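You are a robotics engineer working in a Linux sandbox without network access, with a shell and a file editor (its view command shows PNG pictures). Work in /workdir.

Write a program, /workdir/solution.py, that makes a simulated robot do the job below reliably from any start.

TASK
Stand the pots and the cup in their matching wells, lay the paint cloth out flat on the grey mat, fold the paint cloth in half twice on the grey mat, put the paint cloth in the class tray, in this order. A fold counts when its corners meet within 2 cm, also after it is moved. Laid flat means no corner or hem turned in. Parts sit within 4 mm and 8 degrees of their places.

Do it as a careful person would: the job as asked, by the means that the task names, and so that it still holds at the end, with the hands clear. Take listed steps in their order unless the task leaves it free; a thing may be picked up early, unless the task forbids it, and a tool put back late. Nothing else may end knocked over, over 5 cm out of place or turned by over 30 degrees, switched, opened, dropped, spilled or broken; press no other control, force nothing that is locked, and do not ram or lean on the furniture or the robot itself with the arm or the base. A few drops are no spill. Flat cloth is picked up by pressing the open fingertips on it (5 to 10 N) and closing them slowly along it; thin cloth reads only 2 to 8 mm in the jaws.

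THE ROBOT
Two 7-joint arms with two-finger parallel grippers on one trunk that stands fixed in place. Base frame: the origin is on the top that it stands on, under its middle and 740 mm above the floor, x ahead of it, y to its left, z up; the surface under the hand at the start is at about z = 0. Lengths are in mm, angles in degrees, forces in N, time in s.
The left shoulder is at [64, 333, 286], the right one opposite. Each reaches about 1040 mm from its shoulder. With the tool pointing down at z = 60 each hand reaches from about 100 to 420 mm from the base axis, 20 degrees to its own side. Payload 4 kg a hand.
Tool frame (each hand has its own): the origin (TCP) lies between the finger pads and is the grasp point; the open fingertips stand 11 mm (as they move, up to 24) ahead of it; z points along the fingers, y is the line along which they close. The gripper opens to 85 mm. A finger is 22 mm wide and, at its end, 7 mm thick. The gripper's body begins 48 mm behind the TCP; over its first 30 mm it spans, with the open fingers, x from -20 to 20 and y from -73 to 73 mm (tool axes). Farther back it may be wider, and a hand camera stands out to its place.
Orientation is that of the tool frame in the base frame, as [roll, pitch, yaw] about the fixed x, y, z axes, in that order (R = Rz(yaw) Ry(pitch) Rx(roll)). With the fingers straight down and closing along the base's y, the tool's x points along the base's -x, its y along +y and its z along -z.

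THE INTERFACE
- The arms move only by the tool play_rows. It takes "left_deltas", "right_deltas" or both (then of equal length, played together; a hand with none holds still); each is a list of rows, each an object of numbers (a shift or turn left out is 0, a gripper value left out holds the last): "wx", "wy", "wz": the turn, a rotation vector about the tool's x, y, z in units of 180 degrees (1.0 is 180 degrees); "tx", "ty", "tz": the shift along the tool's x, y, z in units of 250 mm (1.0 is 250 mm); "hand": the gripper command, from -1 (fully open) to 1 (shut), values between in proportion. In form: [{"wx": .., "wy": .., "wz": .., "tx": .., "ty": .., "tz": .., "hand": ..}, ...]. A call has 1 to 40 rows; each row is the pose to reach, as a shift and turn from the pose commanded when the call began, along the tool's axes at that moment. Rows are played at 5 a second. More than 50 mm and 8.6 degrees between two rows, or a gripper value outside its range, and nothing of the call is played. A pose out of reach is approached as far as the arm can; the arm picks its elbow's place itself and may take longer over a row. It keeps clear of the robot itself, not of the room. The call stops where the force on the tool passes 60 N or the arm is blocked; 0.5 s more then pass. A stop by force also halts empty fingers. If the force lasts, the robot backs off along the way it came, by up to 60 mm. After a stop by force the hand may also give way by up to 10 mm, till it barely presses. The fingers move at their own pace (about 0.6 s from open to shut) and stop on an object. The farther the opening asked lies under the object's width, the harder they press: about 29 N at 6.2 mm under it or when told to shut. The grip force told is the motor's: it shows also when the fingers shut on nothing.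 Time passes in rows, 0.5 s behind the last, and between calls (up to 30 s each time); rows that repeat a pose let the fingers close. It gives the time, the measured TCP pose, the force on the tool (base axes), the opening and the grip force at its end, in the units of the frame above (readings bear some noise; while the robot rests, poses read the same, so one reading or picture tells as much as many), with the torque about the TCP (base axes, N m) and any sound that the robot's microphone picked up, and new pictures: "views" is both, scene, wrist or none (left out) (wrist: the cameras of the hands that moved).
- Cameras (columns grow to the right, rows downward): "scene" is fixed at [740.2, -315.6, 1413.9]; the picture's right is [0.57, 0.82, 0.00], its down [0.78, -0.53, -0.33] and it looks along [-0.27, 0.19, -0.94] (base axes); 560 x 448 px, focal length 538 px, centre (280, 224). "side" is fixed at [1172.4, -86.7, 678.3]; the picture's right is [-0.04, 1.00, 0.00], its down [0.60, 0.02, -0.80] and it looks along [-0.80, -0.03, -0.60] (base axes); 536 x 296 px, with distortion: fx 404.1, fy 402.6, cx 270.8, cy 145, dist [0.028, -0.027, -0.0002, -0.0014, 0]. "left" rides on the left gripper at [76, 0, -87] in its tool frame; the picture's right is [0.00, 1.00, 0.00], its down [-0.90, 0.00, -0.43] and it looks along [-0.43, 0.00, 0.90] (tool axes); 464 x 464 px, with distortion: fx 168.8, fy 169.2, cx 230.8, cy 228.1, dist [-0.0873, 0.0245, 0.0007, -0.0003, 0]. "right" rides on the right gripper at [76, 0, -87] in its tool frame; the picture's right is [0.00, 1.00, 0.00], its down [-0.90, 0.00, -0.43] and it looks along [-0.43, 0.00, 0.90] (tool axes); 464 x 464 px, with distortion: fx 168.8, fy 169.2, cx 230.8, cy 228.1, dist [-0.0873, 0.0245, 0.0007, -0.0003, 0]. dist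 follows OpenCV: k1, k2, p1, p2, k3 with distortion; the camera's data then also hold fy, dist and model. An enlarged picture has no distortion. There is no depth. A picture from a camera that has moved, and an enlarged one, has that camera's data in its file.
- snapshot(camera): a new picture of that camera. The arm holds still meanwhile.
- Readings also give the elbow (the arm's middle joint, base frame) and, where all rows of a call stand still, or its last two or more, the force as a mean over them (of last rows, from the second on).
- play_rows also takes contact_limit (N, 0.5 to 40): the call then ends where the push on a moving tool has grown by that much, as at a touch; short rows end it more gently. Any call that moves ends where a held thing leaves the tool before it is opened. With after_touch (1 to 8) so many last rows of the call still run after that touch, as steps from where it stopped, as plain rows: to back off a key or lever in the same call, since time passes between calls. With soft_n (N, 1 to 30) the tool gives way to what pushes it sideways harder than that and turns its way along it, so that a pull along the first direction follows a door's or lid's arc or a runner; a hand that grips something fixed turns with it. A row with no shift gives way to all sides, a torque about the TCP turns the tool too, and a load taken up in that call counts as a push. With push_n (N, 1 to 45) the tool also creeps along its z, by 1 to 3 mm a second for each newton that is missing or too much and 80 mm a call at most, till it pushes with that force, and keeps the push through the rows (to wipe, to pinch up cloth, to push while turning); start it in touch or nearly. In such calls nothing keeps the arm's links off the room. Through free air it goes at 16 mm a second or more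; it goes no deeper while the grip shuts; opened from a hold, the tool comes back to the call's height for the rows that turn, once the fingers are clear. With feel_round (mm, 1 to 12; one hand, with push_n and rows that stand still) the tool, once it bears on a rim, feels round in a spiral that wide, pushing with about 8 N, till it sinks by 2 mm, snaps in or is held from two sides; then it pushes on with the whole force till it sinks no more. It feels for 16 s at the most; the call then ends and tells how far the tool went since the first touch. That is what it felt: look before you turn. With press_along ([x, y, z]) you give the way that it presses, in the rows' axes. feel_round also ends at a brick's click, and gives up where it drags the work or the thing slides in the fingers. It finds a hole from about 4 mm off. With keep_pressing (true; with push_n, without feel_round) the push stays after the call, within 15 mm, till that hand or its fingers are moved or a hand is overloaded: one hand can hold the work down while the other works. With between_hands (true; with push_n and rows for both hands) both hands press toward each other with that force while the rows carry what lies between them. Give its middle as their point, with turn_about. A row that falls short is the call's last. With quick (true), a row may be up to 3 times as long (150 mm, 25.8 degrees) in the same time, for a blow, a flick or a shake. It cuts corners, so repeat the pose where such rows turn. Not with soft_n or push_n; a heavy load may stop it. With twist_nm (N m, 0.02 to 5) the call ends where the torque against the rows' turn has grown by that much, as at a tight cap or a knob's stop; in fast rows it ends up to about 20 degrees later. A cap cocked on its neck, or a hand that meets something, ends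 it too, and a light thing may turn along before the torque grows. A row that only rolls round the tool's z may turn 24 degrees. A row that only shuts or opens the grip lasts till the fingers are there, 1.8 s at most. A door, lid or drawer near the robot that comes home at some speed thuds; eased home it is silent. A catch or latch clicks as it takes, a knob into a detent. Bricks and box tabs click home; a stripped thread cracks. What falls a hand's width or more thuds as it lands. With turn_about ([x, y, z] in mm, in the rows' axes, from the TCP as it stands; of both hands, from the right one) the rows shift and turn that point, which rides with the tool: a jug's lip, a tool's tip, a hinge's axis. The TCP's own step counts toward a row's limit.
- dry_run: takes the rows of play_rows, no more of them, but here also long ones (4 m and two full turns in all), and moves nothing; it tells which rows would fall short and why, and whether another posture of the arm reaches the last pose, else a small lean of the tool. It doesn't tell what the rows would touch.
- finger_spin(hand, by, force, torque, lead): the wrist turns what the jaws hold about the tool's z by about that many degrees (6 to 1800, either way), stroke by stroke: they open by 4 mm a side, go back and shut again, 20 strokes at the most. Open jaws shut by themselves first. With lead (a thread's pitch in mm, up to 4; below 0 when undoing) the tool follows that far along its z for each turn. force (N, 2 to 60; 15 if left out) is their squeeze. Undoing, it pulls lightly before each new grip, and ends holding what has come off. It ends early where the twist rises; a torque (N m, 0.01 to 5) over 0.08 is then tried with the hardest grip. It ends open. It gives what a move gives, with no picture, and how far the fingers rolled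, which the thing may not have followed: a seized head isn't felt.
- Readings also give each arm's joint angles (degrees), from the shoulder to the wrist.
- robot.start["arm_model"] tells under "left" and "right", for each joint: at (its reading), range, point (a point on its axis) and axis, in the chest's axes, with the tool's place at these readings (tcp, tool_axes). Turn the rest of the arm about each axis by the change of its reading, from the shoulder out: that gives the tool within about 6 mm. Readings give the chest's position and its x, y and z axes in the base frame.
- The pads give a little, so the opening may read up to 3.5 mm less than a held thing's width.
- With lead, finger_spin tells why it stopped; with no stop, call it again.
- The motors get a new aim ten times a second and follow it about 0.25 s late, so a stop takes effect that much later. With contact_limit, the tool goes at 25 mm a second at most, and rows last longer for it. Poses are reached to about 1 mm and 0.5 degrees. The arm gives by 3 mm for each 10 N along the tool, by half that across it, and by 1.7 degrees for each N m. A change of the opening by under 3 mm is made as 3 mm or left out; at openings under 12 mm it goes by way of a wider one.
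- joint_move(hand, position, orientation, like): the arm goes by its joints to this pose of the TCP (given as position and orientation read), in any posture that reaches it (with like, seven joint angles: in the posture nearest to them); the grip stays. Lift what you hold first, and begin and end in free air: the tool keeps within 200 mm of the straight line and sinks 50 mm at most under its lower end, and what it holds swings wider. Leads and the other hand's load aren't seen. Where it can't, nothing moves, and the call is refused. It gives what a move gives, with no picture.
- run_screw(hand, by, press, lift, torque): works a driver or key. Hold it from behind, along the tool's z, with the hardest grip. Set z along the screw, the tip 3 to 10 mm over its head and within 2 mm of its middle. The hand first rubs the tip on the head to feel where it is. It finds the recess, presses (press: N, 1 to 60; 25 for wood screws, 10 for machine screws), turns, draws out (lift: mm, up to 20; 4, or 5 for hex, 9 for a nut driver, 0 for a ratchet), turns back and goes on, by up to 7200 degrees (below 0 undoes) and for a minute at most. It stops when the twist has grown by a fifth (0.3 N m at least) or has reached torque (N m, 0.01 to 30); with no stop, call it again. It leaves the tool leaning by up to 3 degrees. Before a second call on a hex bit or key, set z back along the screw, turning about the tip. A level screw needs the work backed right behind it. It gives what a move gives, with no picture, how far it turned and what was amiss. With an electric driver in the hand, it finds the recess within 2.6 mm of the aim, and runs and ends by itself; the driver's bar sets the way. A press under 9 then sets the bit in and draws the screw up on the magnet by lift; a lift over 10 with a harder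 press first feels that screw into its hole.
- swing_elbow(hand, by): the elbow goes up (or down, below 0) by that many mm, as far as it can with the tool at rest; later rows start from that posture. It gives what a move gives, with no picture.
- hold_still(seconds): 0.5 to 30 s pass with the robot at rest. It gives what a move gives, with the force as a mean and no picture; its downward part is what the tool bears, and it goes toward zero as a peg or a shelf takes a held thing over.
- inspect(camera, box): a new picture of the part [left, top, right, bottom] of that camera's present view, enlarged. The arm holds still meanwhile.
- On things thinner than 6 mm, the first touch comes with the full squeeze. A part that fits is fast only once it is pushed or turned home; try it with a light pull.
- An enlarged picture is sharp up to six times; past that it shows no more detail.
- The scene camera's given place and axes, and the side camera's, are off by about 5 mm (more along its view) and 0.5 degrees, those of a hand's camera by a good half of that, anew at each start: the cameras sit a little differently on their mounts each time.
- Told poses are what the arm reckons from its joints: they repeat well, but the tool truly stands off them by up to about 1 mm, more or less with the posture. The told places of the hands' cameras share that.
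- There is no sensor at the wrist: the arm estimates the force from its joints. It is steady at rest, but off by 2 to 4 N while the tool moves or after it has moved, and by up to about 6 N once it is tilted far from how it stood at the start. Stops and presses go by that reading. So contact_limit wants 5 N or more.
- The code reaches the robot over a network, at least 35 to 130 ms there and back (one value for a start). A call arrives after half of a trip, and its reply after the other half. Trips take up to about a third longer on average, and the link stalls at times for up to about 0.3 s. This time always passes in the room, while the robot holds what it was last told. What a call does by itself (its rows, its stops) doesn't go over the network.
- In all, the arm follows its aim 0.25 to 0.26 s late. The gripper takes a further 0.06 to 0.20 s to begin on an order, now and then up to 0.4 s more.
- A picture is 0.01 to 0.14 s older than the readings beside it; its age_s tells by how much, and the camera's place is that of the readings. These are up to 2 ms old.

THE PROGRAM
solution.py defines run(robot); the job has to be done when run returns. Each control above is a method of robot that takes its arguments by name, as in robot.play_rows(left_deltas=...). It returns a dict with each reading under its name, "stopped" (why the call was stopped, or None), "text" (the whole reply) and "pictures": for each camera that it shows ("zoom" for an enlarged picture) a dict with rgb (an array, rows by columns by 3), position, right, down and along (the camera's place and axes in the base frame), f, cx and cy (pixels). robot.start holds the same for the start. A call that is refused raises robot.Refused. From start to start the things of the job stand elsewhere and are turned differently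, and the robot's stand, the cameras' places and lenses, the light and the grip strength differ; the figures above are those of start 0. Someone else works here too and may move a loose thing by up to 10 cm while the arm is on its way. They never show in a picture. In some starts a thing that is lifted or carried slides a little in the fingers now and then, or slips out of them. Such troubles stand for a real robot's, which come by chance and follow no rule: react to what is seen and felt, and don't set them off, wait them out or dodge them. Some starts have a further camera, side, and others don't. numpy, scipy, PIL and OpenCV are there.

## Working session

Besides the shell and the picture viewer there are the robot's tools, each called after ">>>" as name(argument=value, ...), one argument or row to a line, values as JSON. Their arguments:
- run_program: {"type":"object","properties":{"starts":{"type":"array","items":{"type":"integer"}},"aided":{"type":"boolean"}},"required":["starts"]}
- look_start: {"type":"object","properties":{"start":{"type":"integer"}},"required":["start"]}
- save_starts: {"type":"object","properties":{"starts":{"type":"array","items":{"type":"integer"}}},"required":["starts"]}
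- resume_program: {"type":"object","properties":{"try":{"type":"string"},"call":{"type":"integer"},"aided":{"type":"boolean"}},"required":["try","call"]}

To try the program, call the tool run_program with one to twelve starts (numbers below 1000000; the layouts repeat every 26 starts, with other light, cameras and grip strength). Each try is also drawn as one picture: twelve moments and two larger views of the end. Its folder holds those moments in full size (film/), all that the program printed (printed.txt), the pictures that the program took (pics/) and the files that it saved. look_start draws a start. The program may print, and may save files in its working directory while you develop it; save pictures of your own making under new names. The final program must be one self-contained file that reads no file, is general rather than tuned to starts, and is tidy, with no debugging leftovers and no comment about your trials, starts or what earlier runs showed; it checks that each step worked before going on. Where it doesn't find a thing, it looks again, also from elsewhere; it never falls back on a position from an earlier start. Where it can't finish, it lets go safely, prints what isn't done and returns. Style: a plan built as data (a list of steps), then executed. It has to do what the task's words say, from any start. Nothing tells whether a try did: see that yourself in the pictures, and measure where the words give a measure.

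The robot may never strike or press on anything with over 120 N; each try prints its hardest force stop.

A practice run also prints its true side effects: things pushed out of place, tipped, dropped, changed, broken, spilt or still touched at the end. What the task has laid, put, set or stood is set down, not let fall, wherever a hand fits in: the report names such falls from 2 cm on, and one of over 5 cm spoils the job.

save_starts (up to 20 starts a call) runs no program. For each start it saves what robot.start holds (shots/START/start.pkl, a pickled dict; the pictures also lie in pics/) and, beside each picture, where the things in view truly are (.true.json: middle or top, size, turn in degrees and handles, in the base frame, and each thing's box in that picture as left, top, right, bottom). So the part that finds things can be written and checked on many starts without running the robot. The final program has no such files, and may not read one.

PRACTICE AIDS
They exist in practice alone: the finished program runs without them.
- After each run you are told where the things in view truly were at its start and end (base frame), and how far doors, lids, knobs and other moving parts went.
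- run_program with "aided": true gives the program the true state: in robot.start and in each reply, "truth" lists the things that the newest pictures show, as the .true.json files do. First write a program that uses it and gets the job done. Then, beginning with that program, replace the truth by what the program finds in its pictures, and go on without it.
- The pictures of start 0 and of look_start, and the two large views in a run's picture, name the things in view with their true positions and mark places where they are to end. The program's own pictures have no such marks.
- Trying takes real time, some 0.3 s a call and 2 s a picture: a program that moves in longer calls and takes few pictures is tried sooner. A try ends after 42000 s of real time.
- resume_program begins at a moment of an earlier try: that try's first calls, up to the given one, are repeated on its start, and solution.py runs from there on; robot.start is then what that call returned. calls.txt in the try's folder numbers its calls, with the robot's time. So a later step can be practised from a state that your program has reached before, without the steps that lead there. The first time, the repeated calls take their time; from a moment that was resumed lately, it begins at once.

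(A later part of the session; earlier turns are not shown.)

```bash
cd /workdir
python3 - <<'E'
import cv2,glob,numpy as np
fs=[]
for s in (13,22): fs+=sorted(glob.glob(f'runs/037_start{s}/x*c0_*')+glob.glob(f'runs/037_start{s}/x*s32L*')+glob.glob(f'runs/037_start{s}/x*corner[CL]*')+glob.glob(f'runs/037_start{s}/x*c2_*'))
for s in (1,4,5): fs.append(sorted(glob.glob(f'runs/037_start{s}/sight*.png'))[-1])
fs+= [sorted(glob.glob(f'runs/037_start13/sight*.png'))[-3],sorted(glob.glob(f'runs/037_start22/sight*.png'))[-3]]
T=[]
for f in fs:
    im=cv2.imread(f); k=320/max(im.shape[:2]); im=cv2.resize(im,None,fx=k,fy=k,interpolation=cv2.INTER_AREA); t=np.zeros((320,320,3),np.uint8); t[:im.shape[0],:im.shape[1]]=im
    cv2.putText(t,f[14:-4],(2,12),0,0.42,(0,255,255),1); T.append(t)
while len(T)%5: T.append(T[0]*0)
cv2.imwrite('v/a.png',np.vstack([np.hstack(T[i:i+5]) for i in range(0,len(T),5)]))
E
grep -n "" runs/037_start7/calls.txt | awk -F: '{print $2}' | sed -n '126,150p' | tr '\n' ';'; grep -a "^DONE fold\|^MAT\|mount\|calib" runs/037_start7/log.txt | head
```

```text
126 289.3 s dry_run;127 294.0 s play_rows;128 296.2 s play_rows;129 304.7 s play_rows;130 305.9 s play_rows;131 305.9 s snapshot;132 312.5 s play_rows;133 312.5 s snapshot;134 317.9 s play_rows;135 317.9 s snapshot;136 320.0 s play_rows;137 325.2 s play_rows;138 329.8 s play_rows;139 329.8 s inspect;140 330.6 s dry_run;141 335.4 s play_rows;142 337.5 s play_rows;143 346.6 s play_rows;144 347.6 s play_rows;145 347.6 s snapshot;146 347.6 s inspect;147 354.8 s play_rows;148 354.9 s snapshot;149 354.9 s inspect;150 360.3 s play_rows;MAT Mat(centre=array([408., 121.]), far=np.float64(658.0), edge=np.float64(699.0))
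DONE fold the cloth once 329.8
```

View /workdir/v/a.png

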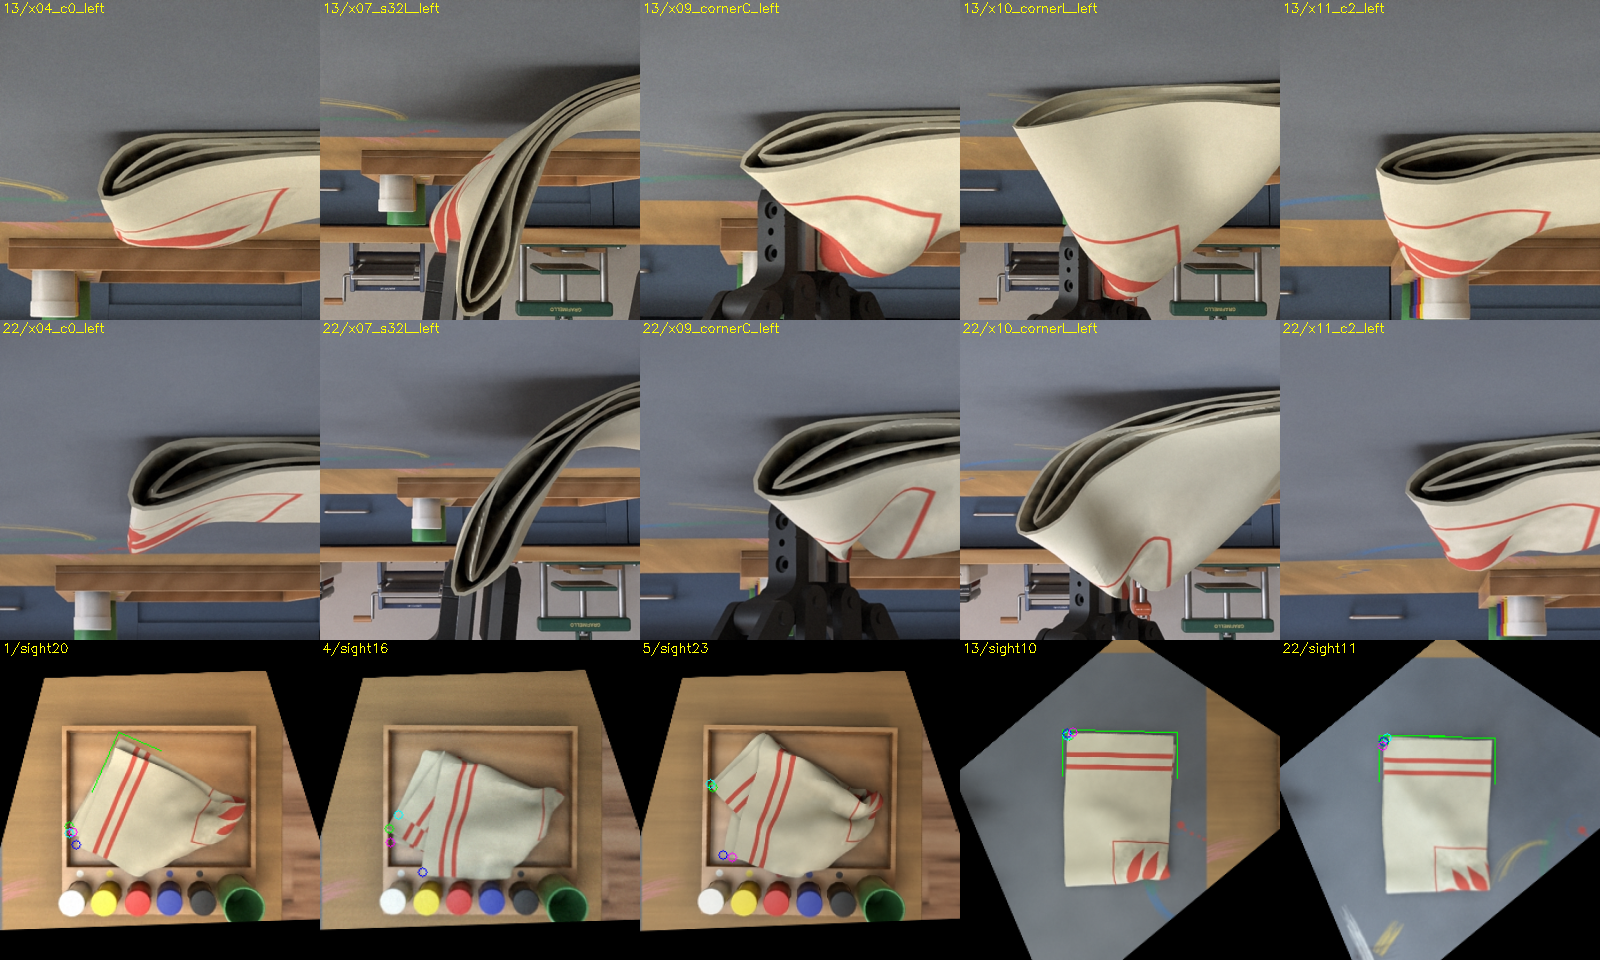

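```bash
cd /workdir && ls && wc -l src/*.py && cat build.sh
```

```text
build.sh
cd.py
cl.sh
corners.py
dev.py
ex.sh
fake.py
lg.py
looks.py
mont.py
mt.py
pics
pin.py
runs
sh.sh
shots
sights.py
solution.py
src
src_035
st.py
start0
sum.sh
t1.py
t10.py
t11.py
t12.py
t13.py
t14.py
t15.py
t16.py
t17.py
t18.py
t19.py
t2.py
t3.py
t4.py
t5.py
t6.py
t7.py
t8.py
t9.py
tile.py
v
xr.sh
   263 src/a_motion.py
   121 src/b_camera.py
   244 src/c_rigid.py
   453 src/d_pots.py
    18 src/e1.py
    46 src/e10.py
   135 src/e11.py
    19 src/e12.py
    36 src/e13.py
    73 src/e14.py
    19 src/e15.py
    26 src/e16.py
    18 src/e17.py
    69 src/e18.py
    15 src/e19.py
    14 src/e2.py
    71 src/e20.py
   119 src/e20f.py
    15 src/e3.py
     8 src/e4.py
   102 src/e5.py
    68 src/e6.py
   105 src/e7.py
    79 src/e8.py
   130 src/e9.py
   214 src/f_sight.py
   295 src/g_hands.py
   448 src/g_work.py
    58 src/h_plan.py
    61 src/x_base.py
    48 src/x_dev.py
    44 src/x_exp.py
    63 src/x_lab.py
  3497 total
#!/bin/sh
cd /workdir/src && cat a_motion.py b_camera.py c_rigid.py d_pots.py $(ls f_*.py g_*.py 2>/dev/null) x_dev.py $([ $1 = h_plan ] || echo x_exp.py) $1.py > ../solution.py && cd .. && python3 -c "import solution"
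```

```bash
cd /workdir && cat src/a_motion.py src/b_camera.py
```

```text
import collections
import copy
import functools
import itertools
import math

import cv2
import numpy as np
from scipy import ndimage, optimize
from scipy.spatial.transform import Rotation

HANDS = ("left", "right")
SHOULDER = {"left": np.array([60.0, 330.0, 286.0]), "right": np.array([60.0, -330.0, 286.0])}
UPPER_ARM, FOREARM, WRIST_TO_TCP = 421.0, 314.0, 309.5
FINGERS_DOWN = np.diag([-1.0, 1.0, -1.0])
FULL_GAP = 85.0
ROWS_PER_S = 5


def norm(v):
    return float(np.linalg.norm(v))


def unit(v):
    v = np.asarray(v, float)
    return v / max(norm(v), 1e-9)


def heading(v):
    return math.degrees(math.atan2(v[1], v[0]))


def along(degrees):
    return np.array([math.cos(math.radians(degrees)), math.sin(math.radians(degrees))])


def cross(a, b):
    return np.array([a[1] * b[2] - a[2] * b[1], a[2] * b[0] - a[0] * b[2], a[0] * b[1] - a[1] * b[0]])


def wrap(degrees):
    return (degrees + 180.0) % 360.0 - 180.0


def at(xy, z):
    return np.array([xy[0], xy[1], z], float)


def tip_ahead(gap):
    """How far the fingertips stand ahead of the TCP at this opening."""
    return 24.3 - 57.2 * (1 - math.sqrt(1 - (gap / 114.3 - 0.09) ** 2))


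class Pose:
    """A tool pose: the fingers point down, turned by yaw, then leant over.

    At yaw 0 the jaws close along y and the camera is on the -x side. Yaw is not wrapped, so
    that it also tells how the wrist is wound. lean is a level vector in degrees that points
    to where the wrist leans."""

    def __init__(self, p, yaw, lean=(0.0, 0.0)):
        self.p, self.yaw, self.lean = np.array(p, float), float(yaw), np.array(lean, float)

    def axes(self):
        tilt = cv2.Rodrigues(np.radians([-self.lean[1], self.lean[0], 0.0]))[0]
        return tilt @ cv2.Rodrigues(np.radians([0.0, 0.0, self.yaw]))[0] @ FINGERS_DOWN

    def but(self, p=None, z=None, yaw=None, lean=None):
        p = self.p if p is None else p
        return Pose(p if z is None else at(p, z), self.yaw if yaw is None else yaw,
                    self.lean if lean is None else lean)

    def shifted(self, by):
        return self.but(p=self.p + by)

    def toward(self, other, share):
        return Pose(self.p + (other.p - self.p) * share, self.yaw + (other.yaw - self.yaw) * share,
                    self.lean + (other.lean - self.lean) * share)


def azimuth(hand, pose):
    return heading(pose.p - WRIST_TO_TCP * pose.axes[:, 2] - SHOULDER[hand])


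def wound(hand, pose):
    """The same pose, with the winding of the yaw that the wrist's range allows."""
    base = azimuth(hand, pose)
    return pose.but(yaw=base + (pose.yaw - base) % 360.0)


def posture(hand, pose):
    """Joint angles with the elbow up, and the degrees to spare at the tightest joint."""
    axes = pose.axes
    tool = axes[:, 2]
    reach = pose.p - WRIST_TO_TCP * tool - SHOULDER[hand]
    span = norm(reach)
    cosine = (span ** 2 - UPPER_ARM ** 2 - FOREARM ** 2) / (2 * UPPER_ARM * FOREARM)
    if abs(cosine) >= 1:
        return None, -abs(span - 490.0) / 5
    elbow = math.acos(cosine)
    shoulder = math.acos(reach[2] / span) - math.atan2(FOREARM * math.sin(elbow), UPPER_ARM + FOREARM * cosine)
    out = unit(at(reach, 0))
    side = cross([0, 0, 1], out)
    fore = out * math.sin(shoulder + elbow) + at((0, 0), math.cos(shoulder + elbow))
    hinge = unit(cross(fore, tool))
    twist = math.degrees(math.atan2(cross(side, hinge) @ fore, side @ hinge))
    bend = math.degrees(math.acos(np.clip(fore @ tool, -1, 1)))
    roll = math.degrees(math.atan2(cross(hinge, -axes[:, 1]) @ tool, -hinge @ axes[:, 1]))
    expected = heading(out) + 180.0 - pose.yaw
    roll = expected + wrap(roll - expected)
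    sign = 1 if hand == "left" else -1
    joints = [-sign * heading(out), math.degrees(shoulder), 0.0, math.degrees(elbow), sign * twist, bend, sign * roll]
    spare = min(145 - joints[3], joints[3] - 12, 117 - bend, bend, 175 - abs(roll), 175 - abs(twist))
    return joints, spare


def swing(hand, start, end):
    """Poses from start to end that take the wrist round the arm's base, with the lean turning along."""
    def polar(pose):
        wrist = (pose.p - WRIST_TO_TCP * pose.axes[:, 2] - SHOULDER[hand])[:2]
        lean = [pose.lean @ along(pose.yaw), pose.lean @ along(pose.yaw + 90)]
        return np.array([norm(wrist), heading(wrist), pose.p[2], pose.yaw, *lean])

    a, b = polar(start), polar(end)
    count = 1 + int(max(abs(b[1] - a[1]) / 15, abs(b[3] - a[3]) / 40))
    poses = []
    for k in range(1, count + 1):
        radius, bearing, z, yaw, ahead, aside = a + (b - a) * k / count
        pose = Pose((0, 0, 0), yaw, ahead * along(yaw) + aside * along(yaw + 90))
        wrist = SHOULDER[hand][:2] + radius * along(bearing)
        poses.append(pose.but(p=wrist + WRIST_TO_TCP * pose.axes[:2, 2], z=z))
    return poses


class Trouble(Exception):
    """A step that can't be done."""


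class Rig:
    """Moves the two arms through poses in the base frame."""

    def __init__(self, robot):
        self.robot = robot
        self.now = robot.start
        self.aim = {}
        self.mount = {hand: np.zeros(6) for hand in HANDS}

    def call(self, name, **arguments):
        reply = getattr(self.robot, name)(**arguments)
        if "left_position" in reply:
            self.now = reply
        return reply

    def pose(self, hand):
        axes = Rotation.from_euler("xyz", self.now[hand + "_orientation"], degrees=True).as_matrix()
        up = -axes[:, 2]
        pose = Pose(self.now[hand + "_position"], 0.0, unit(up[:2]) * math.degrees(math.acos(min(up[2], 1.0))))
        yaw = heading((pose.axes @ FINGERS_DOWN).T @ -axes[:, 0])
        roll = self.now[hand + "_joint angles"][6] * (1 if hand == "left" else -1)
        expected = azimuth(hand, pose.but(yaw=yaw)) + 180.0 - roll
        return pose.but(yaw=expected + wrap(yaw - expected))

    def gap(self, hand):
        return self.now[hand + "_finger_gap"]

    def origin(self, hand):
        """The commanded pose: the reading, unless the hand was left pressing on something."""
        return self.aim.get(hand) or self.pose(hand)

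    def rows(self, hand, track):
        start = self.origin(hand)
        back = start.axes.T
        rows = []
        for pose, gap in track:
            shift = back @ (pose.p - start.p) / 250.0
            turn = Rotation.from_matrix(back @ pose.axes).as_rotvec() / math.pi
            row = dict(zip(("tx", "ty", "tz", "wx", "wy", "wz"), map(float, [*shift, *turn])))
            if gap is not None:
                row["hand"] = float(np.clip(1 - 2 * gap / FULL_GAP, -1, 1))
            rows.append(row)
        return rows

    def play(self, tracks, pressing=False, **options):
        """Plays a (pose, gap) for each row; returns why it was stopped, or None."""
        for first in range(0, len(next(iter(tracks.values()))), 40):
            parts = {hand: track[first:first + 40] for hand, track in tracks.items()}
            reply = self.call("play_rows", **{h + "_deltas": self.rows(h, t) for h, t in parts.items()}, **options)
            for hand, part in parts.items():
                self.aim[hand] = part[-1][0] if pressing and not reply["stopped"] else None
            trace(self, tracks)  #D
            if reply["stopped"]:
                return reply["stopped"]
        return None

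    def tracks(self, ways, speed, gap=None, turn_rate=40.0):
        """Rows through each hand's list of poses, with the hands in step."""
        here = {hand: self.origin(hand) for hand in ways}
        tracks = {hand: [] for hand in ways}
        for stage in zip(*ways.values()):
            goal = dict(zip(ways, stage))
            seconds = max(max(norm(goal[h].p - here[h].p) / speed,
                              math.hypot(goal[h].yaw - here[h].yaw, norm(goal[h].lean - here[h].lean)) / turn_rate)
                          for h in ways)
            count = max(1, math.ceil(seconds * ROWS_PER_S))
            for hand in ways:
                tracks[hand] += [(here[hand].toward(goal[hand], (k + 1) / count), gap) for k in range(count)]
            here = goal
        return tracks

    def move(self, ways, speed=220.0, gap=None, rest=0, **options):
        ways = {hand: way if isinstance(way, list) else [way] for hand, way in ways.items()}
        tracks = self.tracks(ways, speed, gap)
        return self.play({hand: track + track[-1:] * rest for hand, track in tracks.items()}, **options)

    def jump(self, hand, pose, like=None):
        """Goes by the joints to a pose, with the elbow up."""
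        self.call("joint_move", hand=hand, position=[float(v) for v in pose.p],
                  orientation=[float(v) for v in Rotation.from_matrix(pose.axes).as_euler("xyz", degrees=True)],
                  like=[float(v) for v in (like or posture(hand, pose)[0])])
        self.aim[hand] = None

    def reset_elbow(self, hand, pose, limit=22):
        """If the elbow has wandered to the side, goes to a pose in free air with it up again."""
        if abs(self.now[hand + "_joint angles"][2]) < limit:
            return False
        here = self.pose(hand)
        self.move({hand: here.but(z=max(here.p[2], 220))})
        try:
            self.jump(hand, pose)
        except self.robot.Refused as why:
            log("   jump refused", why)  #D
            return False
        trace(self, [hand], "elbow")  #D
        return True

    def reachable(self, ways):
        """Whether the robot itself finds every pose of these ways in reach and clear of its body."""
        rows = {hand + "_deltas": self.rows(hand, [(pose, None) for pose in way]) for hand, way in ways.items()}
        try:
            text = self.call("dry_run", **rows)["text"]
            log("   dry:", text[:150])  #D
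            return "fall short" not in text
        except self.robot.Refused as why:
            log("   dry refused", why)  #D
            return False

    def view(self, camera):
        """The camera's picture from the last call, or else a new one."""
        picture = (self.now.get("pictures") or {}).get(camera)
        return self.as_view(camera, picture or self.call("snapshot", camera=camera)["pictures"][camera])

    def as_view(self, camera, picture):
        return View(picture, self.gap(camera)).remounted(self.mount[camera]) if camera in HANDS else View(picture)

    def zoom(self, camera, centre, radius):
        """An enlarged picture of a circle on the table."""
        view = self.view(camera)
        pixels = view.pixels([at(centre + radius * along(turn), 0) for turn in range(0, 360, 30)])
        size = view.rgb.shape[1::-1]
        box = np.clip([pixels.min(axis=0), pixels.max(axis=0)], 0, size).round().astype(int).ravel().tolist()
        return self.as_view(camera, self.call("inspect", camera=camera, box=box)["pictures"]["zoom"])


WOOD = np.array([166.0, 136.0, 97.0])


def ramp(value, zero, one):
    return np.clip((value - zero) / (one - zero), 0.0, 1.0)


class View:
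    """One picture with its camera."""

    def __init__(self, picture, gap=None):
        self.rgb = np.asarray(picture["rgb"]).astype(np.float32)
        self.position = np.array(picture["position"], float)
        self.axes = np.array([picture["right"], picture["down"], picture["along"]], float)
        self.focal = np.array([picture["f"], picture.get("fy") or picture["f"]], float)
        self.centre = np.array([picture["cx"], picture["cy"]], float)
        self.dist = np.array(picture["dist"] if picture.get("dist") is not None else np.zeros(5), float)
        self.clear = np.ones(self.rgb.shape[:2], np.float32)
        if gap is not None:
            self.clear[self.fingers(gap)] = 0

    def fingers(self, gap):
        """The part of a hand camera's picture that its own gripper covers at this opening."""
        rows, columns = np.indices(self.rgb.shape[:2])
        across = np.abs(columns - self.centre[0]) / self.focal[0]
        pad = gap / 252.0
        edge = np.interp(across, (pad - 0.03, pad - 0.02, pad + 0.11, pad + 0.25, pad + 0.5, 1.4),
                         (0.6, 0.08, 0.08, 0.31, 0.35, 0.85))
        return (rows - self.centre[1]) / self.focal[1] > edge

    def remounted(self, error):
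        """This view with the camera shifted (mm) and turned (degrees) along its own axes."""
        view = copy.copy(self)
        view.position = self.position + error[:3] @ self.axes
        view.axes = Rotation.from_rotvec(error[3:], degrees=True).as_matrix().T @ self.axes
        return view

    def pixels(self, points):
        """Where points of the base frame show; far outside for points behind the camera."""
        local = (np.asarray(points, float) - self.position) @ self.axes.T
        depth = np.maximum(local[..., 2], 1e-3)
        x, y = local[..., 0] / depth, local[..., 1] / depth
        r2 = np.minimum(x * x + y * y, 9.0)
        k1, k2, p1, p2, k3 = self.dist
        radial = 1 + r2 * (k1 + r2 * (k2 + r2 * k3))
        bent = np.stack([x * radial + 2 * p1 * x * y + p2 * (r2 + 2 * x * x),
                         y * radial + p1 * (r2 + 2 * y * y) + 2 * p2 * x * y], -1)
        return np.clip(bent * self.focal + self.centre - 0.5, -5000, 5000)

    def sample(self, image, points):
        """The image's values at a two-dimensional array of points, 0 where they don't show."""
        pixels = self.pixels(points).astype(np.float32)
        return cv2.remap(image, pixels[..., 0], pixels[..., 1], cv2.INTER_LINEAR, borderValue=0)

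    def shade(self):
        return np.log(self.rgb + 20.0)

    def tones(self):
        """Logarithms of red and of blue over green, and of the brightness, balanced on the wood."""
        rgb = cv2.GaussianBlur(self.rgb, (0, 0), 0.6) + 6.0
        table = Grid((0, -500), (620, 300), 8.0).points()
        seen = self.sample(rgb, table)[self.sample(self.clear, table) > 0.99]
        red, blue = seen[:, 0] / seen[:, 1], seen[:, 2] / seen[:, 1]
        wood = seen[(red > 1.08) & (red < 1.45) & (blue > 0.55) & (blue < 0.83)]
        if len(wood) > 100:
            rgb = rgb * ((WOOD + 6.0) / np.median(wood, axis=0)).astype(np.float32)
        r, g, b = np.log(rgb).transpose(2, 0, 1)
        return r - g, b - g, g - np.float32(math.log(WOOD[1] + 6.0))

    def paints(self):
        """For each paint, how much each pixel looks like it."""
        red, blue, light = self.tones
        level = np.clip(128 + 80 * light * self.clear, 0, 255).astype(np.uint8)
        light = light - np.clip((cv2.medianBlur(level, 121) - np.float32(128)) / 80, -0.6, 0.3)
        plain = ramp(np.abs(red), 0.17, 0.10) * ramp(blue, -0.24, -0.15) * ramp(blue, 0.30, 0.20)
        dull = ramp(red, -0.17, -0.10) * ramp(red, 0.40, 0.30) * ramp(blue, -0.48, -0.38) * ramp(blue, 0.30, 0.20)
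        return {"white": plain * ramp(blue, -0.13, -0.07) * ramp(light, 0.12, 0.32),
                "black": np.maximum(plain * ramp(light, -0.15, -0.30), dull * ramp(light, -0.55, -0.80)),
                "yellow": ramp(red, 0.26, 0.16) * ramp(red, -0.20, -0.12) * ramp(blue + red, -0.30, -0.44),
                "red": ramp(red, 0.48, 0.70),
                "blue": ramp(blue, 0.22, 0.42),
                "green": ramp(red, -0.12, -0.25) * ramp(blue, -0.02, -0.12),
                "teal": ramp(red, -0.35, -0.55) * ramp(blue, -0.15, -0.08) * ramp(blue, 0.35, 0.25),
                "beige": (ramp(red, 0.15, 0.10) * ramp(red, -0.06, -0.02) * ramp(blue, -0.06, -0.10)
                          * ramp(blue, -0.45, -0.38))}


class Grid:
    """A level raster in the base frame: rows run along x, columns along y."""

    def __init__(self, low, high, step):
        self.low, self.step = np.array(low, float), step
        self.x, self.y = np.meshgrid(np.arange(low[0], high[0], step), np.arange(low[1], high[1], step), indexing="ij")

    @classmethod
    def around(cls, centre, radius, step):
        return cls(np.asarray(centre)[:2] - radius, np.asarray(centre)[:2] + radius, step)

    def points(self, z=0.0):
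        return np.stack([self.x, self.y, np.full(self.x.shape, float(z))], -1)

    def place(self, cells):
        return self.low + np.asarray(cells, float) * self.step

    def cell(self, xy):
        return (np.asarray(xy, float)[..., :2] - self.low) / self.step

    def peak(self, score):
        cell = np.unravel_index(np.argmax(score), score.shape)
        return self.place(cell), float(score[cell])

    def ring_mean(self, image, outer, inner=-1.0):
        reach = int(outer / self.step)
        distance = np.hypot(*np.mgrid[-reach:reach + 1, -reach:reach + 1]) * self.step
        kernel = ((distance <= outer) & (distance > inner)).astype(np.float32)
        return cv2.filter2D(image, -1, kernel / kernel.sum(), borderType=cv2.BORDER_CONSTANT)
```

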